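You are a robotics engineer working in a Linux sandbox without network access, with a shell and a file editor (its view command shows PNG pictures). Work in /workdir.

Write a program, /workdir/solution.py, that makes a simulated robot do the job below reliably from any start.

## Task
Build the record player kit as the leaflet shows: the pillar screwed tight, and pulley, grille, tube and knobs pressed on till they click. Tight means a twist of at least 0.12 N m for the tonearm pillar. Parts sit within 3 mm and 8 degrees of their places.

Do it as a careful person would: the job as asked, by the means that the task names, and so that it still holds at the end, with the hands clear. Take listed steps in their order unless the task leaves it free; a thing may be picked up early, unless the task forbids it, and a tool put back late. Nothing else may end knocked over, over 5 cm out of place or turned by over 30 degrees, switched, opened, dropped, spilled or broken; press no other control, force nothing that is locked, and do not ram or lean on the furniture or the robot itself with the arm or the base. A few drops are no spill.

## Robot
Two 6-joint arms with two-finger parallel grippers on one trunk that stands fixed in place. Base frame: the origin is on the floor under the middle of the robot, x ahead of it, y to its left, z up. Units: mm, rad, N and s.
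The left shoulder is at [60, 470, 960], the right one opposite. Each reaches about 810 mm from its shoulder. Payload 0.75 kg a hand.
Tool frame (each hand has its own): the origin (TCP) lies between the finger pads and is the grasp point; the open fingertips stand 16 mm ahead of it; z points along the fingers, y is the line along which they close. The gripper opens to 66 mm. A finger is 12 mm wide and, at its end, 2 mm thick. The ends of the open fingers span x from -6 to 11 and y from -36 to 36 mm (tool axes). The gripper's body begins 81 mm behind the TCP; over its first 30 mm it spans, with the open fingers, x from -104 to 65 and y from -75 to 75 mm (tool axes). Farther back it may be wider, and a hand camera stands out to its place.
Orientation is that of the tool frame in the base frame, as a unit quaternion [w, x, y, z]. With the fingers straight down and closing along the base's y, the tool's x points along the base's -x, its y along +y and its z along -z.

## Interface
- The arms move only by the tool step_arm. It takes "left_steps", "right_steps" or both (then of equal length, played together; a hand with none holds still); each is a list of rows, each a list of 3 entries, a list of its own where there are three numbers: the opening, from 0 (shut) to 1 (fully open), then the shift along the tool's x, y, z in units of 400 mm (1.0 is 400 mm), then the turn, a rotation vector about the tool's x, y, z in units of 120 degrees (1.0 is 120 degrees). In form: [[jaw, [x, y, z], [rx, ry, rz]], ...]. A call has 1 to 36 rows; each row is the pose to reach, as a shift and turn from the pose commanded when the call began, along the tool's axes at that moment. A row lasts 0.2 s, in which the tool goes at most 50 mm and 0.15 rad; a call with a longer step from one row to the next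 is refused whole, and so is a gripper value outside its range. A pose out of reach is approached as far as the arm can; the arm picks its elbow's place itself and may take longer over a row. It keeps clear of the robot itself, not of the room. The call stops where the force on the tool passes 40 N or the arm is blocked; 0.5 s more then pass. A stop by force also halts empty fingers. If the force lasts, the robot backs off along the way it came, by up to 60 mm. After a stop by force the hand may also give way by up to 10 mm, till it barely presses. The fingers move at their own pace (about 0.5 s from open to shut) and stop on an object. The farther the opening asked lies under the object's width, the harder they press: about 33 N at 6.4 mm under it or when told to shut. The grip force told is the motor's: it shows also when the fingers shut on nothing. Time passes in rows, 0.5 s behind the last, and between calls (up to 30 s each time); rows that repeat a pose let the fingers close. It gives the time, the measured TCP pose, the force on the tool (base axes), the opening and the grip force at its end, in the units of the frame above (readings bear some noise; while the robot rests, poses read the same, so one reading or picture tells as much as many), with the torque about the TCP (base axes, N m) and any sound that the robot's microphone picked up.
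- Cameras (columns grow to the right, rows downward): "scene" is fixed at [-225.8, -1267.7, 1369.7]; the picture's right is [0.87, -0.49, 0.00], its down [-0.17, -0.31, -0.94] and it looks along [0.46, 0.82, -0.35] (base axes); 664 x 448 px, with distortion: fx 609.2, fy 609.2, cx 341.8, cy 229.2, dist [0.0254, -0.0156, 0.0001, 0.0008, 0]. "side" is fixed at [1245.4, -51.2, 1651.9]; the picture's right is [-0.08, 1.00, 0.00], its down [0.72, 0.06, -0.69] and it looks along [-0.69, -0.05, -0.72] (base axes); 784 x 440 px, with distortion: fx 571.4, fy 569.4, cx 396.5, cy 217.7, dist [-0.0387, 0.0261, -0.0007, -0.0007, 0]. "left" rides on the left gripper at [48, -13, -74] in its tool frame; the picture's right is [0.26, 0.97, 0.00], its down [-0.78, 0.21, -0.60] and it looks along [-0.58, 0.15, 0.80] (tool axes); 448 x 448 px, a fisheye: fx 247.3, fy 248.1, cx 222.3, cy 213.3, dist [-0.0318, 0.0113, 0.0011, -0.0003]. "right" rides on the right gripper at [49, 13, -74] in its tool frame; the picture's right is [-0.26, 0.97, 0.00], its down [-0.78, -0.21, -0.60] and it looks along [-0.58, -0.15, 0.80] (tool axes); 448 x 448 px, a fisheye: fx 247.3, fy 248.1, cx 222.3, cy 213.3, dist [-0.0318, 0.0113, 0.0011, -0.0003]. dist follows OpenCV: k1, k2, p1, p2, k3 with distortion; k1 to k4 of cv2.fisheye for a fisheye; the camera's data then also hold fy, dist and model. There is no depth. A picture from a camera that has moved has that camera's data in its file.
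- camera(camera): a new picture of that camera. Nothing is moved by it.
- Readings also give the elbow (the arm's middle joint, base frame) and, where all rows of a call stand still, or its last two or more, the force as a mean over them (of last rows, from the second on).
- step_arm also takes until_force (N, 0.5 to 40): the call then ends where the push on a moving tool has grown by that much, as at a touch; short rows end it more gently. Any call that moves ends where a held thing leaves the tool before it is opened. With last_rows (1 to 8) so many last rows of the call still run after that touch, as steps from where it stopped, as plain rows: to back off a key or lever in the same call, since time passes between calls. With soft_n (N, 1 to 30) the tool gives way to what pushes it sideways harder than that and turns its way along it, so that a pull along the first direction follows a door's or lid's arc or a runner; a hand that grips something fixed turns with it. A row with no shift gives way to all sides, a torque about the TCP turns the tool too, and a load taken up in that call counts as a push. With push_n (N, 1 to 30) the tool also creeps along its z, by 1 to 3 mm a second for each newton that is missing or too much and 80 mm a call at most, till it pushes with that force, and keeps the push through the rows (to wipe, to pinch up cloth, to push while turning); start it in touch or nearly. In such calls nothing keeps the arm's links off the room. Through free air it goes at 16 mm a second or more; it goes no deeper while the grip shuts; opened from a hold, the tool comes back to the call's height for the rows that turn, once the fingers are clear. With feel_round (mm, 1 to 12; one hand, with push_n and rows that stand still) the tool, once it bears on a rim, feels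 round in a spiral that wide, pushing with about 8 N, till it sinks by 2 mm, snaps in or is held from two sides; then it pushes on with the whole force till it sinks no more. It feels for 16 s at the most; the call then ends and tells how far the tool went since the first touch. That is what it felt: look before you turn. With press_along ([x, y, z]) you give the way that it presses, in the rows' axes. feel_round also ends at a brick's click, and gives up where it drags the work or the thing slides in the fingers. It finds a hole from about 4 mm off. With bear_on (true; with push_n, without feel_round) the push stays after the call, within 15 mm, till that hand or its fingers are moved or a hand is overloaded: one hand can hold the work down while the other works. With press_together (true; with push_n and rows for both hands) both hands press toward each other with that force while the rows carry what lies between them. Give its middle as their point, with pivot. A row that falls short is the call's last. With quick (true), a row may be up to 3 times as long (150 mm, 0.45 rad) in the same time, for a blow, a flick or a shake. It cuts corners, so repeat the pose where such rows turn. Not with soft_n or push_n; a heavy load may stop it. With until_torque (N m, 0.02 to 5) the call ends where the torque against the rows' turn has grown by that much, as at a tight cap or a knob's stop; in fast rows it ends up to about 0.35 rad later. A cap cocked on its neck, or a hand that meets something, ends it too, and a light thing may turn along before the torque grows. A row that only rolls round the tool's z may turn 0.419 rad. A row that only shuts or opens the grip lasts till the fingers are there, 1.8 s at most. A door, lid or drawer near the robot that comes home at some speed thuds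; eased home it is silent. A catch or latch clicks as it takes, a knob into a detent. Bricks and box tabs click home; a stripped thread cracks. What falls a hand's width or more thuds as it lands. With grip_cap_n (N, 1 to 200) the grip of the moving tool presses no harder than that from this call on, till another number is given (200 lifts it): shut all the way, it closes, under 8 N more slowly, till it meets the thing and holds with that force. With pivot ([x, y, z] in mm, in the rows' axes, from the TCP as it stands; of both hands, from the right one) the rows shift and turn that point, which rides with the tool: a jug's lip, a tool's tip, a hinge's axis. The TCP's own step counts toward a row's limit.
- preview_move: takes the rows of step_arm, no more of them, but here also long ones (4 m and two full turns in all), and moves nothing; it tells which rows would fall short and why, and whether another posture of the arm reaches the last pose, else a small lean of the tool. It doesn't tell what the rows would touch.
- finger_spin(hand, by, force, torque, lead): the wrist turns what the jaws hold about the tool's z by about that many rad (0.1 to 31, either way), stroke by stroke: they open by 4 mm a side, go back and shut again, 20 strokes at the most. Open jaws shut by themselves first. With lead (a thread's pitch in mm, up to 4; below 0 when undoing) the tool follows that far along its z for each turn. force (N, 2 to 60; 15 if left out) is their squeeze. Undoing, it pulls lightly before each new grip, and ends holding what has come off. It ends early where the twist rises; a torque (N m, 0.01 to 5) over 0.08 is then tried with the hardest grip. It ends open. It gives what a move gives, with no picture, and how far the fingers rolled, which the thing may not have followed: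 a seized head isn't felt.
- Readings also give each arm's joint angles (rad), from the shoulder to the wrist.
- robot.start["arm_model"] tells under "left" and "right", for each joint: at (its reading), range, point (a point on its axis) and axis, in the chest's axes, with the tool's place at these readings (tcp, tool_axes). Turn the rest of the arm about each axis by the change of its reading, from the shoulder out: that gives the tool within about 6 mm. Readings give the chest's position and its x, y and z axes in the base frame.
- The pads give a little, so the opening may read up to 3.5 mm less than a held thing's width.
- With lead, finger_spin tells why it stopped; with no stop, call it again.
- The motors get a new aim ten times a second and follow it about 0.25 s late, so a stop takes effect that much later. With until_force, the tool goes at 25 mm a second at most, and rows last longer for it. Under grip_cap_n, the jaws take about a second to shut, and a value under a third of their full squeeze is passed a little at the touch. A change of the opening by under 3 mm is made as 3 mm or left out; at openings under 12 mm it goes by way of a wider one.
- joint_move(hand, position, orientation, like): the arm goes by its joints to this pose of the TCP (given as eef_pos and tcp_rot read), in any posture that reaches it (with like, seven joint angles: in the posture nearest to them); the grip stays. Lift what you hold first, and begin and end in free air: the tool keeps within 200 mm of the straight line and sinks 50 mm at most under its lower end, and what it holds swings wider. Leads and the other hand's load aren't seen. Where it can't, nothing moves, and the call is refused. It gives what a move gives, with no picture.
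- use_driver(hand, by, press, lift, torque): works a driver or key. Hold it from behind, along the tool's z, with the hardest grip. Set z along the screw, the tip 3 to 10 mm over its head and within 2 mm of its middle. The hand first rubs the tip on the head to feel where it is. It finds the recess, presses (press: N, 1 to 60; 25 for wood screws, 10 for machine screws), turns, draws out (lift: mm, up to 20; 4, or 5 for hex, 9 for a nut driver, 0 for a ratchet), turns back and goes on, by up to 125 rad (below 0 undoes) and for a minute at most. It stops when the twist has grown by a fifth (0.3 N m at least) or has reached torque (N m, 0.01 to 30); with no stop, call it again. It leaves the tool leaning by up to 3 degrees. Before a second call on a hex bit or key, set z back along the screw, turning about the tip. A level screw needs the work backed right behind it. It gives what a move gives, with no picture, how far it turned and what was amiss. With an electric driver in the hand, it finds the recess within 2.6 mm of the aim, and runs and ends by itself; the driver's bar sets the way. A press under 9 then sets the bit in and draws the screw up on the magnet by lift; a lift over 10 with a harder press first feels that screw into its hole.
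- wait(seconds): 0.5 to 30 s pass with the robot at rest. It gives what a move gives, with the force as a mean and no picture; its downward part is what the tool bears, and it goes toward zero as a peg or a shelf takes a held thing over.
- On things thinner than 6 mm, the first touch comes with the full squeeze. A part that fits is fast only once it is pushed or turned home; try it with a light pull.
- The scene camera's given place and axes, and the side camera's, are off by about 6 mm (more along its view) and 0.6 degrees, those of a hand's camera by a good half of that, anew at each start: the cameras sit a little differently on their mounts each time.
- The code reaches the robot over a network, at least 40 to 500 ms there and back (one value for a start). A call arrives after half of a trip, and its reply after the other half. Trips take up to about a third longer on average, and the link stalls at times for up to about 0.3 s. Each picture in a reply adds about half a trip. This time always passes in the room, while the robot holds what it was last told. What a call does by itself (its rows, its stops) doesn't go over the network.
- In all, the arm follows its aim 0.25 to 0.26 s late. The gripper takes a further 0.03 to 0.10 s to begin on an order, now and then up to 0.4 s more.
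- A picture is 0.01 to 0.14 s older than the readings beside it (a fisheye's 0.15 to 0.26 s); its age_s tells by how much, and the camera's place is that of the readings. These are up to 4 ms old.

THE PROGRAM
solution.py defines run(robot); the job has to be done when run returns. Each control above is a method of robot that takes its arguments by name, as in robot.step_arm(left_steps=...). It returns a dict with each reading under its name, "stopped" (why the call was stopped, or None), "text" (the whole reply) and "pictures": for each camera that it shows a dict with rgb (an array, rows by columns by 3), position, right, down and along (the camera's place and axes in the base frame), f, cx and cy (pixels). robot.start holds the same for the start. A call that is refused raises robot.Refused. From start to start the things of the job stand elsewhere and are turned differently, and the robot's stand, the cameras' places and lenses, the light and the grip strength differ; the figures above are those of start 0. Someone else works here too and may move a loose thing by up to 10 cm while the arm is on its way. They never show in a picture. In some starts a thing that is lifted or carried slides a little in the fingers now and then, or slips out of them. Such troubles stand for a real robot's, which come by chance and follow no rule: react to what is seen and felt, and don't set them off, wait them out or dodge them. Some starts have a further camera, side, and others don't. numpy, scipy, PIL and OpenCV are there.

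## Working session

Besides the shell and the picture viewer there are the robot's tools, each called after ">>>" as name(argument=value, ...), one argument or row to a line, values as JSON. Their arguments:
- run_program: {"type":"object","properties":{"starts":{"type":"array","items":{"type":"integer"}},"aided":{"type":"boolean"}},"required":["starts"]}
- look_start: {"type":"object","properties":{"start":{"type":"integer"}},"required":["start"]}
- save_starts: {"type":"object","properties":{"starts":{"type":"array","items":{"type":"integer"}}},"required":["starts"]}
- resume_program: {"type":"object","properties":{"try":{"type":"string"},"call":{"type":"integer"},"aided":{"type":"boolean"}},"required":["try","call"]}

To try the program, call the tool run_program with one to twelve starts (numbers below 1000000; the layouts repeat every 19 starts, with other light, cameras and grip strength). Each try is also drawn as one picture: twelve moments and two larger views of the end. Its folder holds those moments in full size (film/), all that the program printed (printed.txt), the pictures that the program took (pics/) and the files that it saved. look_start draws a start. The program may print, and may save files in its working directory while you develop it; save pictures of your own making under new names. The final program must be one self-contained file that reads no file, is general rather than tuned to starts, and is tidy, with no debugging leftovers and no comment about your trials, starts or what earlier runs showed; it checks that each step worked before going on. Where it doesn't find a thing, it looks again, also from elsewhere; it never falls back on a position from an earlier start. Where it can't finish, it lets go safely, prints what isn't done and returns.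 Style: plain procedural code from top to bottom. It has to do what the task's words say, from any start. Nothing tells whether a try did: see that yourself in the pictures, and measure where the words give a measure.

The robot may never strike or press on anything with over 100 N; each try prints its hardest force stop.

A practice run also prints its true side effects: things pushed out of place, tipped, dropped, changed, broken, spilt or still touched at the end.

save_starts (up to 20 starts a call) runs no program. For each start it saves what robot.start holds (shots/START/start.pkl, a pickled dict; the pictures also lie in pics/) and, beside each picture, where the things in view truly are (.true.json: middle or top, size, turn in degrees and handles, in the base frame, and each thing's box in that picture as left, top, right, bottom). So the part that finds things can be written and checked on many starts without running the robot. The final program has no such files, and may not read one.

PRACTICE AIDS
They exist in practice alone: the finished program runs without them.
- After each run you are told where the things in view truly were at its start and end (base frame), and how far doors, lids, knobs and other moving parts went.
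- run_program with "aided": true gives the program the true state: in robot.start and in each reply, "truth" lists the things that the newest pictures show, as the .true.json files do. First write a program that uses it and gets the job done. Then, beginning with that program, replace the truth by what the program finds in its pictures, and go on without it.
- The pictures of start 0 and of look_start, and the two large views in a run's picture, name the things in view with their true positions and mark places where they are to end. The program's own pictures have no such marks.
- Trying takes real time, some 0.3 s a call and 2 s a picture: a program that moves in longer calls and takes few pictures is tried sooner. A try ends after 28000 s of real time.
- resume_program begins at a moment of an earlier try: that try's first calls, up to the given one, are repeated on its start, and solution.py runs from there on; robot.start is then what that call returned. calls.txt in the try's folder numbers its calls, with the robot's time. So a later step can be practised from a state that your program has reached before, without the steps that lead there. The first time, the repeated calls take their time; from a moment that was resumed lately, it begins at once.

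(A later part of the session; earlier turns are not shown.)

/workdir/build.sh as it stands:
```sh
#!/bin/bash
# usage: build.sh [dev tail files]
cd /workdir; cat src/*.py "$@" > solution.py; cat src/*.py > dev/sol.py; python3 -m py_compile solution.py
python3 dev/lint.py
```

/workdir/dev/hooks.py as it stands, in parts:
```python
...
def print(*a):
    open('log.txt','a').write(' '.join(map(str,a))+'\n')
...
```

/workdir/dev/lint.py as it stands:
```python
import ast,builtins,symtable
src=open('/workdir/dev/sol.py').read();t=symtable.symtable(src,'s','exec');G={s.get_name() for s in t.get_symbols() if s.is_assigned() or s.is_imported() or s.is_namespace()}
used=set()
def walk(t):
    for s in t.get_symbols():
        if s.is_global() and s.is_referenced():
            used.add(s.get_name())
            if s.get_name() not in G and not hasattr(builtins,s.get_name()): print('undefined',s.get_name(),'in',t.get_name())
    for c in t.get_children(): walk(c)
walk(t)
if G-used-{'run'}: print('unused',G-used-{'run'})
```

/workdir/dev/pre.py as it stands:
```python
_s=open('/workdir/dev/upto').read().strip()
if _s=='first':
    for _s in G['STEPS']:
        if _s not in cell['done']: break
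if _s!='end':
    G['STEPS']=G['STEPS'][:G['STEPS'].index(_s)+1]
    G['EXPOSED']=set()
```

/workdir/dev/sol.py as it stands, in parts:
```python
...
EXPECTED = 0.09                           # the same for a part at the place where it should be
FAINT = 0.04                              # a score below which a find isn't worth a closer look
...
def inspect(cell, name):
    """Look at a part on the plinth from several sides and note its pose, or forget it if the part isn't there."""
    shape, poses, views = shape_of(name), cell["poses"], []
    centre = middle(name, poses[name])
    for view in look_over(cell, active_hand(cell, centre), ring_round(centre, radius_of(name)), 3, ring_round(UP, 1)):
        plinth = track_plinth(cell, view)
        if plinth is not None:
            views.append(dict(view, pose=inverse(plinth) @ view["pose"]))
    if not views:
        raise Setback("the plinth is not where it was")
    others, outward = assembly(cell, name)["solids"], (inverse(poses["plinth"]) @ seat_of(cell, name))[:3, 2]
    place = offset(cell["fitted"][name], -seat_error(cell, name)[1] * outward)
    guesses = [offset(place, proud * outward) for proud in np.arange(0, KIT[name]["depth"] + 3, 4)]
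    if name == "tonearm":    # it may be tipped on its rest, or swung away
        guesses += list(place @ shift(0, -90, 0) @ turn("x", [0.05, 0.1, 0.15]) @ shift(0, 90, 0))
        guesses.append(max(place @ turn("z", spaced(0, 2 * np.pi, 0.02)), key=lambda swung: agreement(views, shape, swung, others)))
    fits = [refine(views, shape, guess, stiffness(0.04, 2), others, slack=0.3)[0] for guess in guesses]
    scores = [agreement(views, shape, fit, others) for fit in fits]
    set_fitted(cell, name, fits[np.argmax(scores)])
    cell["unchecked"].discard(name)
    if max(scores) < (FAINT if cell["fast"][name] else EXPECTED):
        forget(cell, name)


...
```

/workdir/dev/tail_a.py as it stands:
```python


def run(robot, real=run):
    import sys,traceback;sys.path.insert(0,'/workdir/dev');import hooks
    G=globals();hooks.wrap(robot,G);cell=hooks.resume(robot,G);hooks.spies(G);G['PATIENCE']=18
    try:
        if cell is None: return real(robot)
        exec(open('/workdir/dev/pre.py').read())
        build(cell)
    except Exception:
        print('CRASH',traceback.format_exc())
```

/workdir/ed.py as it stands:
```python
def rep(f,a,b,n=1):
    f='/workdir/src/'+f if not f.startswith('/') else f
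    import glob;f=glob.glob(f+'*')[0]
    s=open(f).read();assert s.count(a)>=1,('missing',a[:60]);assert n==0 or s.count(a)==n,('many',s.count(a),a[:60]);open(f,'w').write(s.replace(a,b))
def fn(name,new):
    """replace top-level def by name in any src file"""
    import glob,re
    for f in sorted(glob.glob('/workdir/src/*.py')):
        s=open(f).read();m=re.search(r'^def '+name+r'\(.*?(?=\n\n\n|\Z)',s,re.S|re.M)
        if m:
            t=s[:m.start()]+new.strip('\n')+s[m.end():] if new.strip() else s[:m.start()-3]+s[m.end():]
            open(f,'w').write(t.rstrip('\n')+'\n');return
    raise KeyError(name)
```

```bash
cd /workdir && python3 - <<'E'
from ed import *
rep('70','''    if max(scores) < (FAINT if cell["fast"][name] else EXPECTED):
''','''    if max(scores) < (FAINT if name == "pillar" else EXPECTED):    # the pillar mirrors the plinth
''')
import glob,re,collections
D=collections.defaultdict(list)
for f in glob.glob('runs/0[45][05]_*/log.txt'):
    for l in open(f):
        m=re.match(r'  #\d+ inspect (\D+) (0\.\d+) at',l)
        if m: D[m[1]].append(float(m[2]))
for k,v in D.items(): print(k,len(v),sorted(v)[:5],sorted(v)[len(v)//2])
E
./build.sh dev/tail_a.py; ls dev/STOP 2>/dev/null; cat dev/sum.py
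```

```text
motor 20 [0.32, 0.32, 0.33, 0.33, 0.33] 0.35
bush 50 [0.27, 0.34, 0.35, 0.36, 0.38] 0.49
pulley 51 [0.13, 0.18, 0.18, 0.19, 0.19] 0.25
idler 20 [0.57, 0.58, 0.61, 0.62, 0.63] 0.65
hub 21 [0.33, 0.36, 0.37, 0.37, 0.38] 0.46
platter 41 [0.45, 0.48, 0.49, 0.5, 0.51] 0.55
adapter 41 [0.1, 0.16, 0.23, 0.28, 0.29] 0.47
rest 41 [0.42, 0.44, 0.47, 0.47, 0.48] 0.52
pillar 39 [0.1, 0.1, 0.1, 0.11, 0.12] 0.13
tonearm 104 [0.27, 0.27, 0.28, 0.31, 0.31] 0.4
counterweight 75 [0.4, 0.4, 0.41, 0.41, 0.43] 0.51
cartridge 42 [0.38, 0.39, 0.41, 0.45, 0.49] 0.58
tube 49 [0.27, 0.29, 0.29, 0.31, 0.31] 0.37
speaker 17 [0.47, 0.51, 0.54, 0.54, 0.59] 0.67
grille 34 [0.36, 0.4, 0.41, 0.41, 0.42] 0.56
# sum.py run [starts]: anomalies only
import sys,glob,re,numpy as np
NOM={'motor':(-105,-36,1),'bush':(-55,0,-3),'pulley':(-105,-36,17),'idler':(-92,-17,18),'hub':(-55,0,20),'platter':(-55,0,32),'adapter':(-55,0,42),'rest':(55,-28,22),'pillar':(55,62,24),'tonearm':(55,9,52),'counterweight':(55,89,52),'cartridge':(55,-74,53),'tube':(112,5,24),'speaker':(112,72,-2),'grille':(112,72,8)}
for d in sorted(glob.glob(f'/workdir/runs/{sys.argv[1]}_start*')):
    s=d.split('start')[1]
    if sys.argv[2:] and s not in sys.argv[2:]: continue
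    L=open(d+'/log.txt').read().split('\n');o=[];last={};n=0;picks={};ins={}
    for l in L:
        m=re.match(r'  #(\d+) (.*)',l)
        if m: n,l=int(m[1]),m[2]
        l=re.sub(r' +',' ',l).replace('[ ','[').replace('. ',' ').replace('.]',']')
        m=re.match(r'inspect (knob \d|\w+) .*?(?:TRUE \[(.*)\] tilt (\d+))?$',l)
        if m:
            ins[m[1]]=ins.get(m[1],0)+1
            if m[2]: last[m[1]]=(np.array(m[2].split(),float)-NOM[m[1]],int(m[3]))
        m=re.match(r'plan_pick (knob \d|\w+)',l)
        if m: picks[m[1]]=picks.get(m[1],0)+1
        if l.startswith('Setback'): o.append('%d:%s'%(n,l[13:70]))
        elif 'NOT SEEN' in l or 'NOT FOUND' in l: o.append('%d:%s'%(n,l.split('TRUE')[0].split('true')[0].strip()))
        elif l.startswith('spot') and re.search(r'off \[.*\d\d.*\]',l): o.append('%d:%s'%(n,re.sub(r' at \[.*?\]','',l)))
        elif 'limit' in l or 'blocked' in l: o.append('%d:FORCESTOP'%n)
        elif 'out of reach' in l: o.append('%d:reach'%n)
        elif 'heard' in l and not re.search('heard: (snap|click)$',l): o.append('%d:%s'%(n,l[l.find('heard'):][:30]))
        elif l.startswith(('Not done','The record','Stopped','CRASH')): o.append(l[:40])
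    ck=[l for l in L if l.startswith('==')]
    print(s,'L%d'%(int(s)%19),ck[-1][3:] if ck else '','|','; '.join(o),'| picks',{k:v for k,v in picks.items() if v>1+(k in('pillar','tube'))},'| off',{k:(v.round().tolist(),t) for k,(v,t) in last.items() if np.linalg.norm(v)>2.5 or (t>4 and k!='counterweight')})
```

>>> run_program(
  starts=[13301,13302,13305,13309,13310,13311,13313,13315,13316,13304],
  aided=true,
)

```text
start 13301: the program ran to its end; ended at 2412 s after 1664 calls; force stops 0; side effects: none; picture: runs/052_start13301/film.png
truly, at the start (base frame, mm): player plinth middle [551.0, -15.0, 772.0], turned -90.0 degrees; brass bearing bush middle [410.0, 390.0, 759.0], turned -152.0 degrees; small motor middle [556.0, 434.0, 755.0], turned -178.0 degrees; rubber idler wheel middle [515.0, -433.0, 751.0], turned -90.0 degrees; drive hub middle [398.0, 285.0, 765.0], turned 103.0 degrees; turntable platter middle [600.0, 280.0, 765.0], turned 0.0 degrees; singles adapter middle [503.0, -321.0, 753.0], turned 2.0 degrees; forked arm rest middle [590.0, -310.0, 782.0], turned -90.0 degrees; tonearm middle [547.0, -245.0, 764.0], turned -90.0 degrees; counterweight middle [628.0, -355.0, 758.0], turned -59.0 degrees; pickup cartridge middle [632.0, -304.0, 758.0], turned -6.0 degrees; small speaker middle [718.0, -395.0, 751.0], turned 104.0 degrees; motor pulley middle [716.0, -342.0, 747.0], turned 20.0 degrees; tonearm pillar middle [537.0, -372.0, 757.0], turned -173.0 degrees; speaker grille middle [590.0, -433.0, 753.0], turned -90.0 degrees; amplifier tube middle [720.0, -254.0, 750.0], turned 2.0 degrees
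truly, at the end (base frame, mm): player plinth middle [295.0, -43.0, 772.0], turned -90.0 degrees; brass bearing bush middle [294.0, 13.0, 777.0], turned 175.0 degrees; small motor middle [259.0, 62.0, 781.0], turned -113.0 degrees; rubber idler wheel middle [277.0, 49.0, 798.0], turned -25.0 degrees; drive hub middle [294.0, 13.0, 800.0], turned 13.0 degrees; turntable platter middle [295.0, 12.0, 812.0], turned 30.0 degrees; singles adapter middle [295.0, 12.0, 822.0], turned 146.0 degrees; forked arm rest middle [267.0, -97.0, 802.0], turned -90.0 degrees; tonearm middle [304.0, -97.0, 832.0], turned -90.0 degrees; counterweight middle [385.0, -97.0, 832.0], turned 90.0 degrees; pickup cartridge middle [221.0, -97.0, 834.0], turned 89.0 degrees; small speaker middle [367.0, -154.0, 778.0], turned -136.0 degrees; motor pulley middle [259.0, 62.0, 797.0], turned 130.0 degrees; tonearm pillar middle [357.0, -97.0, 804.0], turned -130.0 degrees; speaker grille middle [367.0, -154.0, 788.0], turned 32.0 degrees; amplifier tube middle [300.0, -155.0, 804.0], turned 40.0 degrees

start 13302: the program ran to its end; ended at 2572 s after 1744 calls; force stops 0; side effects: none; picture: runs/052_start13302/film.png
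truly, at the start (base frame, mm): player plinth middle [546.0, 12.0, 772.0], turned 3.0 degrees; brass bearing bush middle [477.0, 347.0, 759.0], turned -25.0 degrees; small motor middle [476.0, 216.0, 766.0], turned 113.0 degrees; rubber idler wheel middle [515.0, -433.0, 751.0], turned -90.0 degrees; drive hub middle [489.0, 291.0, 770.0], turned -36.0 degrees; turntable platter middle [611.0, 277.0, 765.0], turned 1.0 degrees; singles adapter middle [440.0, -433.0, 751.0], turned -90.0 degrees; forked arm rest middle [590.0, -310.0, 782.0], turned -90.0 degrees; tonearm middle [547.0, -245.0, 764.0], turned -90.0 degrees; counterweight middle [678.0, -169.0, 752.0], turned 128.0 degrees; pickup cartridge middle [540.0, -376.0, 758.0], turned -85.0 degrees; small speaker middle [724.0, -432.0, 751.0], turned -73.0 degrees; motor pulley middle [680.0, -227.0, 753.0], turned 7.0 degrees; tonearm pillar middle [556.0, -158.0, 751.0], turned -72.0 degrees; speaker grille middle [590.0, -433.0, 753.0], turned -90.0 degrees; amplifier tube middle [628.0, -367.0, 757.0], turned -37.0 degrees
truly, at the end (base frame, mm): player plinth middle [337.0, -29.0, 772.0], turned -5.0 degrees; brass bearing bush middle [282.0, -25.0, 777.0], turned -50.0 degrees; small motor middle [229.0, -57.0, 781.0], turned -41.0 degrees; rubber idler wheel middle [243.0, -39.0, 798.0], turned -30.0 degrees; drive hub middle [282.0, -25.0, 800.0], turned -78.0 degrees; turntable platter middle [282.0, -26.0, 812.0], turned 28.0 degrees; singles adapter middle [282.0, -25.0, 822.0], turned -83.0 degrees; forked arm rest middle [390.0, -61.0, 802.0], turned 176.0 degrees; tonearm middle [393.0, -25.0, 832.0], turned -4.0 degrees; counterweight middle [398.0, 55.0, 832.0], turned 176.0 degrees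; pickup cartridge middle [387.0, -108.0, 834.0], turned 177.0 degrees; small speaker middle [454.0, 33.0, 778.0], turned -78.0 degrees; motor pulley middle [229.0, -57.0, 797.0], turned -107.0 degrees; tonearm pillar middle [396.0, 28.0, 804.0], turned -110.0 degrees; speaker grille middle [454.0, 34.0, 788.0], turned -118.0 degrees; amplifier tube middle [449.0, -33.0, 804.0], turned -119.0 degrees

start 13305: the program ran to its end; ended at 3289 s after 1924 calls; force stops 1, the hardest at 43 N; side effects: none; picture: runs/052_start13305/film.png
truly, at the start (base frame, mm): player plinth middle [550.0, 70.0, 772.0], turned -90.0 degrees; brass bearing bush middle [460.0, 518.0, 752.0], turned -168.0 degrees; small motor middle [502.0, 236.0, 762.0], turned -7.0 degrees; rubber idler wheel middle [535.0, -300.0, 751.0], turned -173.0 degrees; drive hub middle [470.0, 341.0, 770.0], turned -14.0 degrees; turntable platter middle [600.0, 380.0, 765.0], turned 0.0 degrees; singles adapter middle [410.0, -137.0, 751.0], turned 149.0 degrees; forked arm rest middle [590.0, -210.0, 782.0], turned -90.0 degrees; tonearm middle [547.0, -145.0, 764.0], turned -90.0 degrees; counterweight middle [547.0, -257.0, 758.0], turned -144.0 degrees; pickup cartridge middle [630.0, -226.0, 758.0], turned -53.0 degrees; small speaker middle [665.0, -333.0, 758.0], turned -90.0 degrees; motor pulley middle [719.0, -236.0, 747.0], turned -138.0 degrees; tonearm pillar middle [678.0, -232.0, 757.0], turned 24.0 degrees; speaker grille middle [590.0, -333.0, 753.0], turned -90.0 degrees; amplifier tube middle [682.0, -167.0, 757.0], turned 141.0 degrees
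truly, at the end (base frame, mm): player plinth middle [295.0, 43.0, 772.0], turned -91.0 degrees; brass bearing bush middle [296.0, 98.0, 777.0], turned -131.0 degrees; small motor middle [261.0, 149.0, 781.0], turned -81.0 degrees; rubber idler wheel middle [280.0, 135.0, 798.0], turned -169.0 degrees; drive hub middle [296.0, 98.0, 800.0], turned -81.0 degrees; turntable platter middle [296.0, 98.0, 812.0], turned -150.0 degrees; singles adapter middle [296.0, 99.0, 822.0], turned -119.0 degrees; forked arm rest middle [265.0, -12.0, 802.0], turned -91.0 degrees; tonearm middle [303.0, -12.0, 832.0], turned -91.0 degrees; counterweight middle [383.0, -14.0, 832.0], turned 89.0 degrees; pickup cartridge middle [220.0, -11.0, 833.0], turned 90.0 degrees; small speaker middle [364.0, -71.0, 778.0], turned 37.0 degrees; motor pulley middle [261.0, 149.0, 797.0], turned -62.0 degrees; tonearm pillar middle [355.0, -14.0, 804.0], turned 29.0 degrees; speaker grille middle [364.0, -71.0, 788.0], turned 22.0 degrees; amplifier tube middle [297.0, -69.0, 804.0], turned -83.0 degrees

start 13309: the program ran to its end; ended at 3174 s after 1979 calls; force stops 0; side effects: none; picture: runs/052_start13309/film.png
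truly, at the start (base frame, mm): player plinth middle [531.0, 69.0, 772.0], turned 79.0 degrees; brass bearing bush middle [460.0, 477.0, 759.0], turned 145.0 degrees; small motor middle [407.0, 334.0, 766.0], turned -122.0 degrees; rubber idler wheel middle [515.0, -333.0, 751.0], turned -90.0 degrees; drive hub middle [436.0, 401.0, 777.0], turned -87.0 degrees; turntable platter middle [595.0, 409.0, 765.0], turned 3.0 degrees; singles adapter middle [423.0, -332.0, 751.0], turned -1.0 degrees; forked arm rest middle [590.0, -210.0, 782.0], turned -90.0 degrees; tonearm middle [547.0, -145.0, 764.0], turned -90.0 degrees; counterweight middle [693.0, -136.0, 758.0], turned -15.0 degrees; pickup cartridge middle [590.0, -270.0, 760.0], turned -90.0 degrees; small speaker middle [693.0, -325.0, 758.0], turned 1.0 degrees; motor pulley middle [554.0, -258.0, 753.0], turned -18.0 degrees; tonearm pillar middle [720.0, -186.0, 752.0], turned -38.0 degrees; speaker grille middle [577.0, -324.0, 753.0], turned 8.0 degrees; amplifier tube middle [756.0, -258.0, 751.0], turned -171.0 degrees
truly, at the end (base frame, mm): player plinth middle [347.0, 72.0, 772.0], turned 70.0 degrees; brass bearing bush middle [328.0, 20.0, 777.0], turned 85.0 degrees; small motor middle [346.0, -38.0, 781.0], turned -170.0 degrees; rubber idler wheel middle [332.0, -20.0, 798.0], turned 51.0 degrees; drive hub middle [328.0, 20.0, 800.0], turned -127.0 degrees; turntable platter middle [328.0, 21.0, 812.0], turned -147.0 degrees; singles adapter middle [328.0, 20.0, 822.0], turned 72.0 degrees; forked arm rest middle [391.0, 114.0, 802.0], turned -110.0 degrees; tonearm middle [356.0, 127.0, 832.0], turned 70.0 degrees; counterweight middle [280.0, 155.0, 832.0], turned -110.0 degrees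; pickup cartridge middle [434.0, 98.0, 834.0], turned -111.0 degrees; small speaker middle [316.0, 202.0, 778.0], turned 150.0 degrees; motor pulley middle [346.0, -38.0, 797.0], turned 111.0 degrees; tonearm pillar middle [307.0, 145.0, 804.0], turned 143.0 degrees; speaker grille middle [316.0, 202.0, 788.0], turned 1.0 degrees; amplifier tube middle [379.0, 180.0, 804.0], turned -38.0 degrees

start 13310: the program ran to its end; ended at 2325 s after 1566 calls; force stops 0; side effects: none; picture: runs/052_start13310/film.png
truly, at the start (base frame, mm): player plinth middle [463.0, -19.0, 772.0], turned 12.0 degrees; brass bearing bush middle [562.0, 452.0, 753.0], turned 67.0 degrees; small motor middle [480.0, 341.0, 766.0], turned 1.0 degrees; rubber idler wheel middle [515.0, -433.0, 751.0], turned -90.0 degrees; drive hub middle [446.0, 265.0, 777.0], turned 85.0 degrees; turntable platter middle [596.0, 277.0, 765.0], turned 1.0 degrees; singles adapter middle [416.0, -422.0, 751.0], turned 135.0 degrees; forked arm rest middle [590.0, -310.0, 782.0], turned -90.0 degrees; tonearm middle [547.0, -245.0, 764.0], turned -90.0 degrees; counterweight middle [630.0, -350.0, 758.0], turned 64.0 degrees; pickup cartridge middle [536.0, -298.0, 758.0], turned -92.0 degrees; small speaker middle [665.0, -433.0, 758.0], turned -90.0 degrees; motor pulley middle [686.0, -357.0, 753.0], turned -99.0 degrees; tonearm pillar middle [689.0, -168.0, 751.0], turned -127.0 degrees; speaker grille middle [590.0, -433.0, 753.0], turned -90.0 degrees; amplifier tube middle [737.0, -252.0, 751.0], turned -126.0 degrees
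truly, at the end (base frame, mm): player plinth middle [366.0, -42.0, 772.0], turned 12.0 degrees; brass bearing bush middle [312.0, -54.0, 777.0], turned 150.0 degrees; small motor middle [271.0, -100.0, 781.0], turned -59.0 degrees; rubber idler wheel middle [280.0, -79.0, 798.0], turned 40.0 degrees; drive hub middle [313.0, -55.0, 800.0], turned 12.0 degrees; turntable platter middle [313.0, -55.0, 812.0], turned 28.0 degrees; singles adapter middle [313.0, -54.0, 822.0], turned -98.0 degrees; forked arm rest middle [426.0, -58.0, 802.0], turned -167.0 degrees; tonearm middle [418.0, -21.0, 832.0], turned 13.0 degrees; counterweight middle [400.0, 57.0, 832.0], turned 13.0 degrees; pickup cartridge middle [437.0, -102.0, 833.0], turned -169.0 degrees; small speaker middle [460.0, 52.0, 778.0], turned -83.0 degrees; motor pulley middle [271.0, -100.0, 797.0], turned 101.0 degrees; tonearm pillar middle [407.0, 30.0, 804.0], turned 151.0 degrees; speaker grille middle [460.0, 52.0, 788.0], turned -131.0 degrees; amplifier tube middle [474.0, -13.0, 804.0], turned -175.0 degrees

start 13311: the program ran to its end; ended at 2427 s after 1662 calls; force stops 1, the hardest at 42 N; side effects: none; picture: runs/052_start13311/film.png
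truly, at the start (base frame, mm): player plinth middle [555.0, 77.0, 772.0], turned -89.0 degrees; brass bearing bush middle [543.0, 499.0, 759.0], turned -2.0 degrees; small motor middle [461.0, 328.0, 766.0], turned 154.0 degrees; rubber idler wheel middle [515.0, -333.0, 751.0], turned -90.0 degrees; drive hub middle [431.0, 392.0, 777.0], turned 104.0 degrees; turntable platter middle [600.0, 380.0, 765.0], turned 0.0 degrees; singles adapter middle [408.0, -304.0, 751.0], turned 46.0 degrees; forked arm rest middle [590.0, -210.0, 782.0], turned -90.0 degrees; tonearm middle [547.0, -145.0, 764.0], turned -90.0 degrees; counterweight middle [693.0, -237.0, 758.0], turned -121.0 degrees; pickup cartridge middle [632.0, -280.0, 758.0], turned 78.0 degrees; small speaker middle [665.0, -333.0, 758.0], turned -90.0 degrees; motor pulley middle [532.0, -278.0, 753.0], turned -165.0 degrees; tonearm pillar middle [679.0, -192.0, 757.0], turned -124.0 degrees; speaker grille middle [590.0, -333.0, 753.0], turned -90.0 degrees; amplifier tube middle [652.0, -90.0, 750.0], turned -48.0 degrees
truly, at the end (base frame, mm): player plinth middle [292.0, 41.0, 772.0], turned -90.0 degrees; brass bearing bush middle [291.0, 97.0, 777.0], turned -67.0 degrees; small motor middle [256.0, 146.0, 781.0], turned 72.0 degrees; rubber idler wheel middle [274.0, 134.0, 798.0], turned -131.0 degrees; drive hub middle [291.0, 97.0, 800.0], turned 54.0 degrees; turntable platter middle [292.0, 96.0, 812.0], turned 29.0 degrees; singles adapter middle [292.0, 97.0, 822.0], turned 148.0 degrees; forked arm rest middle [264.0, -14.0, 802.0], turned -89.0 degrees; tonearm middle [301.0, -15.0, 832.0], turned -90.0 degrees; counterweight middle [382.0, -14.0, 832.0], turned 90.0 degrees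; pickup cartridge middle [218.0, -15.0, 833.0], turned 92.0 degrees; small speaker middle [364.0, -70.0, 778.0], turned -25.0 degrees; motor pulley middle [256.0, 146.0, 797.0], turned 132.0 degrees; tonearm pillar middle [354.0, -14.0, 804.0], turned -66.0 degrees; speaker grille middle [364.0, -71.0, 788.0], turned 16.0 degrees; amplifier tube middle [297.0, -71.0, 804.0], turned 14.0 degrees

start 13313: the program ran to its end; ended at 2216 s after 1594 calls; force stops 0; side effects: none; picture: runs/052_start13313/film.png
truly, at the start (base frame, mm): player plinth middle [551.0, -21.0, 772.0], turned -91.0 degrees; brass bearing bush middle [458.0, 223.0, 763.0], turned 174.0 degrees; small motor middle [472.0, 320.0, 766.0], turned 93.0 degrees; rubber idler wheel middle [508.0, -307.0, 754.0], turned 53.0 degrees; drive hub middle [409.0, 335.0, 776.0], turned 88.0 degrees; turntable platter middle [598.0, 299.0, 765.0], turned -4.0 degrees; singles adapter middle [504.0, -374.0, 751.0], turned -132.0 degrees; forked arm rest middle [590.0, -310.0, 782.0], turned -90.0 degrees; tonearm middle [547.0, -245.0, 764.0], turned -90.0 degrees; counterweight middle [569.0, -183.0, 749.0], turned -6.0 degrees; pickup cartridge middle [740.0, -318.0, 748.0], turned -29.0 degrees; small speaker middle [717.0, -438.0, 755.0], turned -46.0 degrees; motor pulley middle [631.0, -339.0, 753.0], turned 99.0 degrees; tonearm pillar middle [625.0, -288.0, 757.0], turned 143.0 degrees; speaker grille middle [614.0, -414.0, 753.0], turned 148.0 degrees; amplifier tube middle [744.0, -375.0, 751.0], turned 179.0 degrees
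truly, at the end (base frame, mm): player plinth middle [289.0, -40.0, 772.0], turned -91.0 degrees; brass bearing bush middle [290.0, 16.0, 777.0], turned 118.0 degrees; small motor middle [255.0, 67.0, 781.0], turned 45.0 degrees; rubber idler wheel middle [273.0, 52.0, 798.0], turned 120.0 degrees; drive hub middle [290.0, 15.0, 800.0], turned 46.0 degrees; turntable platter middle [290.0, 15.0, 812.0], turned 28.0 degrees; singles adapter middle [290.0, 16.0, 822.0], turned -37.0 degrees; forked arm rest middle [260.0, -94.0, 802.0], turned -91.0 degrees; tonearm middle [296.0, -95.0, 832.0], turned -91.0 degrees; counterweight middle [376.0, -96.0, 832.0], turned -91.0 degrees; pickup cartridge middle [213.0, -94.0, 833.0], turned 89.0 degrees; small speaker middle [359.0, -153.0, 778.0], turned 100.0 degrees; motor pulley middle [255.0, 67.0, 797.0], turned -128.0 degrees; tonearm pillar middle [349.0, -96.0, 804.0], turned 47.0 degrees; speaker grille middle [358.0, -154.0, 788.0], turned -89.0 degrees; amplifier tube middle [291.0, -152.0, 804.0], turned -57.0 degrees

start 13315: the program ran to its end; ended at 2787 s after 1675 calls; force stops 0; side effects: none; picture: runs/052_start13315/film.png
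truly, at the start (base frame, mm): player plinth middle [550.0, 20.0, 772.0], turned -90.0 degrees; brass bearing bush middle [464.0, 404.0, 759.0], turned 47.0 degrees; small motor middle [619.0, 195.0, 755.0], turned -160.0 degrees; rubber idler wheel middle [531.0, -358.0, 751.0], turned 57.0 degrees; drive hub middle [388.0, 340.0, 766.0], turned -106.0 degrees; turntable platter middle [588.0, 340.0, 765.0], turned 1.0 degrees; singles adapter middle [405.0, -378.0, 751.0], turned -24.0 degrees; forked arm rest middle [590.0, -260.0, 782.0], turned -90.0 degrees; tonearm middle [547.0, -195.0, 764.0], turned -90.0 degrees; counterweight middle [629.0, -143.0, 749.0], turned -4.0 degrees; pickup cartridge middle [555.0, -266.0, 758.0], turned 0.0 degrees; small speaker middle [665.0, -383.0, 758.0], turned -90.0 degrees; motor pulley middle [709.0, -227.0, 747.0], turned 117.0 degrees; tonearm pillar middle [632.0, -310.0, 757.0], turned 146.0 degrees; speaker grille middle [590.0, -383.0, 753.0], turned -90.0 degrees; amplifier tube middle [727.0, -321.0, 751.0], turned -66.0 degrees
truly, at the end (base frame, mm): player plinth middle [294.0, 17.0, 772.0], turned -91.0 degrees; brass bearing bush middle [295.0, 73.0, 777.0], turned -2.0 degrees; small motor middle [260.0, 123.0, 781.0], turned -137.0 degrees; rubber idler wheel middle [279.0, 110.0, 798.0], turned 3.0 degrees; drive hub middle [295.0, 73.0, 800.0], turned -179.0 degrees; turntable platter middle [295.0, 73.0, 812.0], turned 29.0 degrees; singles adapter middle [295.0, 73.0, 822.0], turned 125.0 degrees; forked arm rest middle [265.0, -37.0, 802.0], turned -91.0 degrees; tonearm middle [303.0, -38.0, 832.0], turned -91.0 degrees; counterweight middle [383.0, -39.0, 832.0], turned -91.0 degrees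; pickup cartridge middle [219.0, -38.0, 833.0], turned -91.0 degrees; small speaker middle [364.0, -96.0, 778.0], turned 1.0 degrees; motor pulley middle [260.0, 123.0, 797.0], turned -152.0 degrees; tonearm pillar middle [355.0, -39.0, 804.0], turned -71.0 degrees; speaker grille middle [364.0, -96.0, 788.0], turned 24.0 degrees; amplifier tube middle [297.0, -95.0, 804.0], turned 27.0 degrees

start 13316: the program ran to its end; ended at 2996 s after 1974 calls; force stops 1, the hardest at 40 N; side effects: none; picture: runs/052_start13316/film.png
truly, at the start (base frame, mm): player plinth middle [550.0, 20.0, 772.0], turned -90.0 degrees; brass bearing bush middle [409.0, 432.0, 759.0], turned -11.0 degrees; small motor middle [410.0, 179.0, 755.0], turned 13.0 degrees; rubber idler wheel middle [521.0, -357.0, 751.0], turned 85.0 degrees; drive hub middle [473.0, 302.0, 770.0], turned 91.0 degrees; turntable platter middle [595.0, 323.0, 765.0], turned -3.0 degrees; singles adapter middle [465.0, -373.0, 751.0], turned -29.0 degrees; forked arm rest middle [590.0, -260.0, 782.0], turned -90.0 degrees; tonearm middle [547.0, -195.0, 764.0], turned -90.0 degrees; counterweight middle [695.0, -148.0, 752.0], turned -158.0 degrees; pickup cartridge middle [552.0, -249.0, 758.0], turned -11.0 degrees; small speaker middle [665.0, -383.0, 758.0], turned -90.0 degrees; motor pulley middle [626.0, -149.0, 747.0], turned 178.0 degrees; tonearm pillar middle [677.0, -237.0, 757.0], turned -74.0 degrees; speaker grille middle [590.0, -383.0, 753.0], turned -90.0 degrees; amplifier tube middle [678.0, -284.0, 757.0], turned 180.0 degrees
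truly, at the end (base frame, mm): player plinth middle [295.0, 18.0, 772.0], turned -90.0 degrees; brass bearing bush middle [295.0, 74.0, 777.0], turned -55.0 degrees; small motor middle [260.0, 124.0, 781.0], turned -88.0 degrees; rubber idler wheel middle [279.0, 111.0, 798.0], turned 46.0 degrees; drive hub middle [296.0, 74.0, 800.0], turned 58.0 degrees; turntable platter middle [296.0, 73.0, 812.0], turned 29.0 degrees; singles adapter middle [296.0, 74.0, 822.0], turned 115.0 degrees; forked arm rest middle [267.0, -37.0, 802.0], turned -90.0 degrees; tonearm middle [304.0, -37.0, 832.0], turned -90.0 degrees; counterweight middle [385.0, -37.0, 832.0], turned 90.0 degrees; pickup cartridge middle [221.0, -37.0, 833.0], turned -89.0 degrees; small speaker middle [367.0, -94.0, 778.0], turned 1.0 degrees; motor pulley middle [260.0, 124.0, 797.0], turned 171.0 degrees; tonearm pillar middle [357.0, -37.0, 804.0], turned -27.0 degrees; speaker grille middle [367.0, -94.0, 788.0], turned 12.0 degrees; amplifier tube middle [300.0, -94.0, 804.0], turned -59.0 degrees

start 13304: the program ran to its end; ended at 2794 s after 2095 calls; force stops 0; side effects: none; picture: runs/052_start13304/film.png
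truly, at the start (base frame, mm): player plinth middle [482.0, 3.0, 772.0], turned -170.0 degrees; brass bearing bush middle [442.0, 506.0, 753.0], turned -71.0 degrees; small motor middle [480.0, 176.0, 755.0], turned -7.0 degrees; rubber idler wheel middle [515.0, -383.0, 751.0], turned -90.0 degrees; drive hub middle [370.0, 351.0, 765.0], turned -109.0 degrees; turntable platter middle [600.0, 330.0, 765.0], turned 0.0 degrees; singles adapter middle [444.0, -404.0, 751.0], turned -160.0 degrees; forked arm rest middle [590.0, -260.0, 782.0], turned -90.0 degrees; tonearm middle [547.0, -195.0, 764.0], turned -90.0 degrees; counterweight middle [550.0, -256.0, 758.0], turned -177.0 degrees; pickup cartridge middle [535.0, -319.0, 758.0], turned 159.0 degrees; small speaker middle [665.0, -383.0, 758.0], turned -90.0 degrees; motor pulley middle [564.0, -156.0, 747.0], turned 104.0 degrees; tonearm pillar middle [582.0, -353.0, 770.0], turned 9.0 degrees; speaker grille middle [590.0, -383.0, 753.0], turned -90.0 degrees; amplifier tube middle [760.0, -392.0, 751.0], turned -41.0 degrees
truly, at the end (base frame, mm): player plinth middle [335.0, -31.0, 772.0], turned -172.0 degrees; brass bearing bush middle [390.0, -24.0, 777.0], turned 111.0 degrees; small motor middle [434.0, 19.0, 781.0], turned -43.0 degrees; rubber idler wheel middle [425.0, -1.0, 798.0], turned 61.0 degrees; drive hub middle [390.0, -24.0, 800.0], turned 29.0 degrees; turntable platter middle [390.0, -24.0, 812.0], turned -38.0 degrees; singles adapter middle [390.0, -24.0, 822.0], turned -162.0 degrees; forked arm rest middle [277.0, -10.0, 802.0], turned -173.0 degrees; tonearm middle [282.0, -47.0, 832.0], turned -173.0 degrees; counterweight middle [292.0, -126.0, 832.0], turned -173.0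 degrees; pickup cartridge middle [272.0, 36.0, 834.0], turned -174.0 degrees; small speaker middle [234.0, -117.0, 778.0], turned -100.0 degrees; tonearm pillar middle [289.0, -99.0, 804.0], turned -177.0 degrees; speaker grille middle [234.0, -117.0, 788.0], turned -56.0 degrees; amplifier tube middle [225.0, -51.0, 804.0], turned 126.0 degrees; ribbed knob middle [214.0, -7.0, 793.0], turned 80.0 degrees
```

```bash
cd /workdir && python3 dev/sum.py 052; for s in 13301 13302 13304 13305 13309 13310 13311 13313 13315 13316; do echo $s $(grep -c "heard: \(snap\|click\)" runs/052_start$s/log.txt) $(grep "inspect knob" runs/052_start$s/log.txt | tail -2 | sed 's/ \+/ /g' | cut -c1-90); done
```

```text
13301 L1 platter: call 1661, clock 2404, cpu 237, real 4539 | 630:adapter has turned in the fingers; The record player is built. | picks {'adapter': 2} | off {}
13302 L2 platter: call 1741, clock 2565, cpu 282, real 4568 | 198:spot pillar NOT FOUND; 744:pillar is not where it was; 1132:cartridge is not where it was; The record player is built. | picks {'pillar': 3, 'cartridge': 2} | off {}
13304 L4 platter: call 2092, clock 2784, cpu 297, real 4722 | 909:pillar is not held as it should be; 964:pillar is not where it was; 1024:pillar is not held as it should be; 1483:tube has turned in the fingers; The record player is built. | picks {'bush': 2, 'pillar': 5, 'tube': 3} | off {}
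13305 L5 platter: call 1922, clock 3283, cpu 276, real 5258 | 155:spot cartridge t5 true off [6 10 5] t0; 169:spot grille t1 true off [10 8 0] t0; 186:spot pulley NOT FOUND; 186:spot speaker t1 true off [10 9 0] t0; 238:spot pulley NOT FOUND; 331:spot pulley t14 true off [6 14 -8] t0; 364:motor is not where it was; 513:fingers missed the pulley; 601:spot pulley t1 true off [8 11 -0] t0; 927:pillar is not where it was; 984:spot pillar t91 true off [8 10 -1] t90; 1774:FORCESTOP; The record player is built. | picks {'motor': 2, 'pulley': 2, 'pillar': 3} | off {}
13309 L9 platter: call 1977, clock 3169, cpu 303, real 5124 | 230:FORCESTOP; 373:pulley is not where it was; 917:fingers missed the tonearm; 1294:tube is not where it was; 1449:speaker is not where it was; 1758:fingers missed the knob 2; The record player is built. | picks {'pulley': 2, 'tonearm': 3, 'counterweight': 2, 'cartridge': 2, 'tube': 4, 'speaker': 3, 'grille': 2, 'knob 1': 2, 'knob 2': 3} | off {}
13310 L10 platter: call 1564, clock 2319, cpu 225, real 4044 | The record player is built. | picks {'bush': 2} | off {}
13311 L11 platter: call 1660, clock 2422, cpu 240, real 4215 | 954:counterweight is not held as it should be; 1551:FORCESTOP; The record player is built. | picks {'counterweight': 2} | off {}
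13313 L13 platter: call 1591, clock 2207, cpu 245, real 3717 | 462:idler is not where it was; The record player is built. | picks {'idler': 2, 'cartridge': 2, 'speaker': 2} | off {}
13315 L15 platter: call 1673, clock 2779, cpu 265, real 4881 | The record player is built. | picks {} | off {}
13316 L16 platter: call 1971, clock 2988, cpu 277, real 5173 | 900:fingers missed the pillar; 1431:tube is not held as it should be; 1463:tube is not held as it should be; 1589:FORCESTOP; The record player is built. | picks {'pulley': 4, 'cartridge': 2, 'tube': 3} | off {}
13301 5 #1569 inspect knob 2 0.52 at [117.3 -83.8 11.8] err [0.4 0.8 3.3] None #1594 inspect knob 2 0.42 at [117.2 -83.3 11.4] err [0.7 0.4 0.6] None
13302 5 #1647 inspect knob 2 0.31 at [116.8 -84.2 11.6] err [0.3 0.6 0.6] None #1674 inspect knob 2 0.43 at [116.7 -84.2 11.3] err [0.3 0.3 1. ] None
13304 5 #1999 inspect knob 2 0.43 at [117.1 -84. 11.7] err [0.1 0.7 2.2] None #2024 inspect knob 2 0.46 at [117.5 -84. 10.7] err [ 0.5 -0.3 2.4] None
13305 5 #1826 inspect knob 2 0.49 at [116.5 -83.7 11.9] err [0.5 0.9 1.8] None #1853 inspect knob 2 0.46 at [116.8 -83.9 10.8] err [ 0.3 -0.2 1.9] None
13309 5 #1882 inspect knob 2 0.48 at [117.2 -83.9 11.7] err [0.2 0.7 2.4] None #1907 inspect knob 2 0.51 at [117.1 -84. 11. ] err [0.1 0. 2.9] None
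13310 5 #1466 inspect knob 2 0.51 at [117. -84.1 12.5] err [0.1 1.5 1.6] None #1494 inspect knob 2 0.56 at [117.1 -84.1 11.5] err [0.2 0.5 3.3] None
13311 5 #1565 inspect knob 2 0.47 at [116.7 -83.9 12.3] err [0.3 1.3 1.2] None #1592 inspect knob 2 0.28 at [117. -83.7 11.4] err [0.3 0.4 1. ] None
13313 5 #1479 inspect knob 1 0.57 at [117.1 -40. 10.9] err [ 0.1 -0.1 2.1] None #1524 inspect knob 2 0.42 at [116.9 -84.2 11. ] err [ 0.2 -0. 0.6] None
13315 5 #1578 inspect knob 2 0.53 at [116.9 -83.6 12.2] err [0.4 1.2 2.2] None #1604 inspect knob 2 0.55 at [116.8 -83.6 11.3] err [0.4 0.3 1.6] None
13316 5 #1867 inspect knob 2 0.41 at [116.9 -83.9 11.8] err [0.1 0.8 1.8] None #1904 inspect knob 2 0.40 at [117.1 -83.8 11.1] err [0.2 0.1 2.5] None
```

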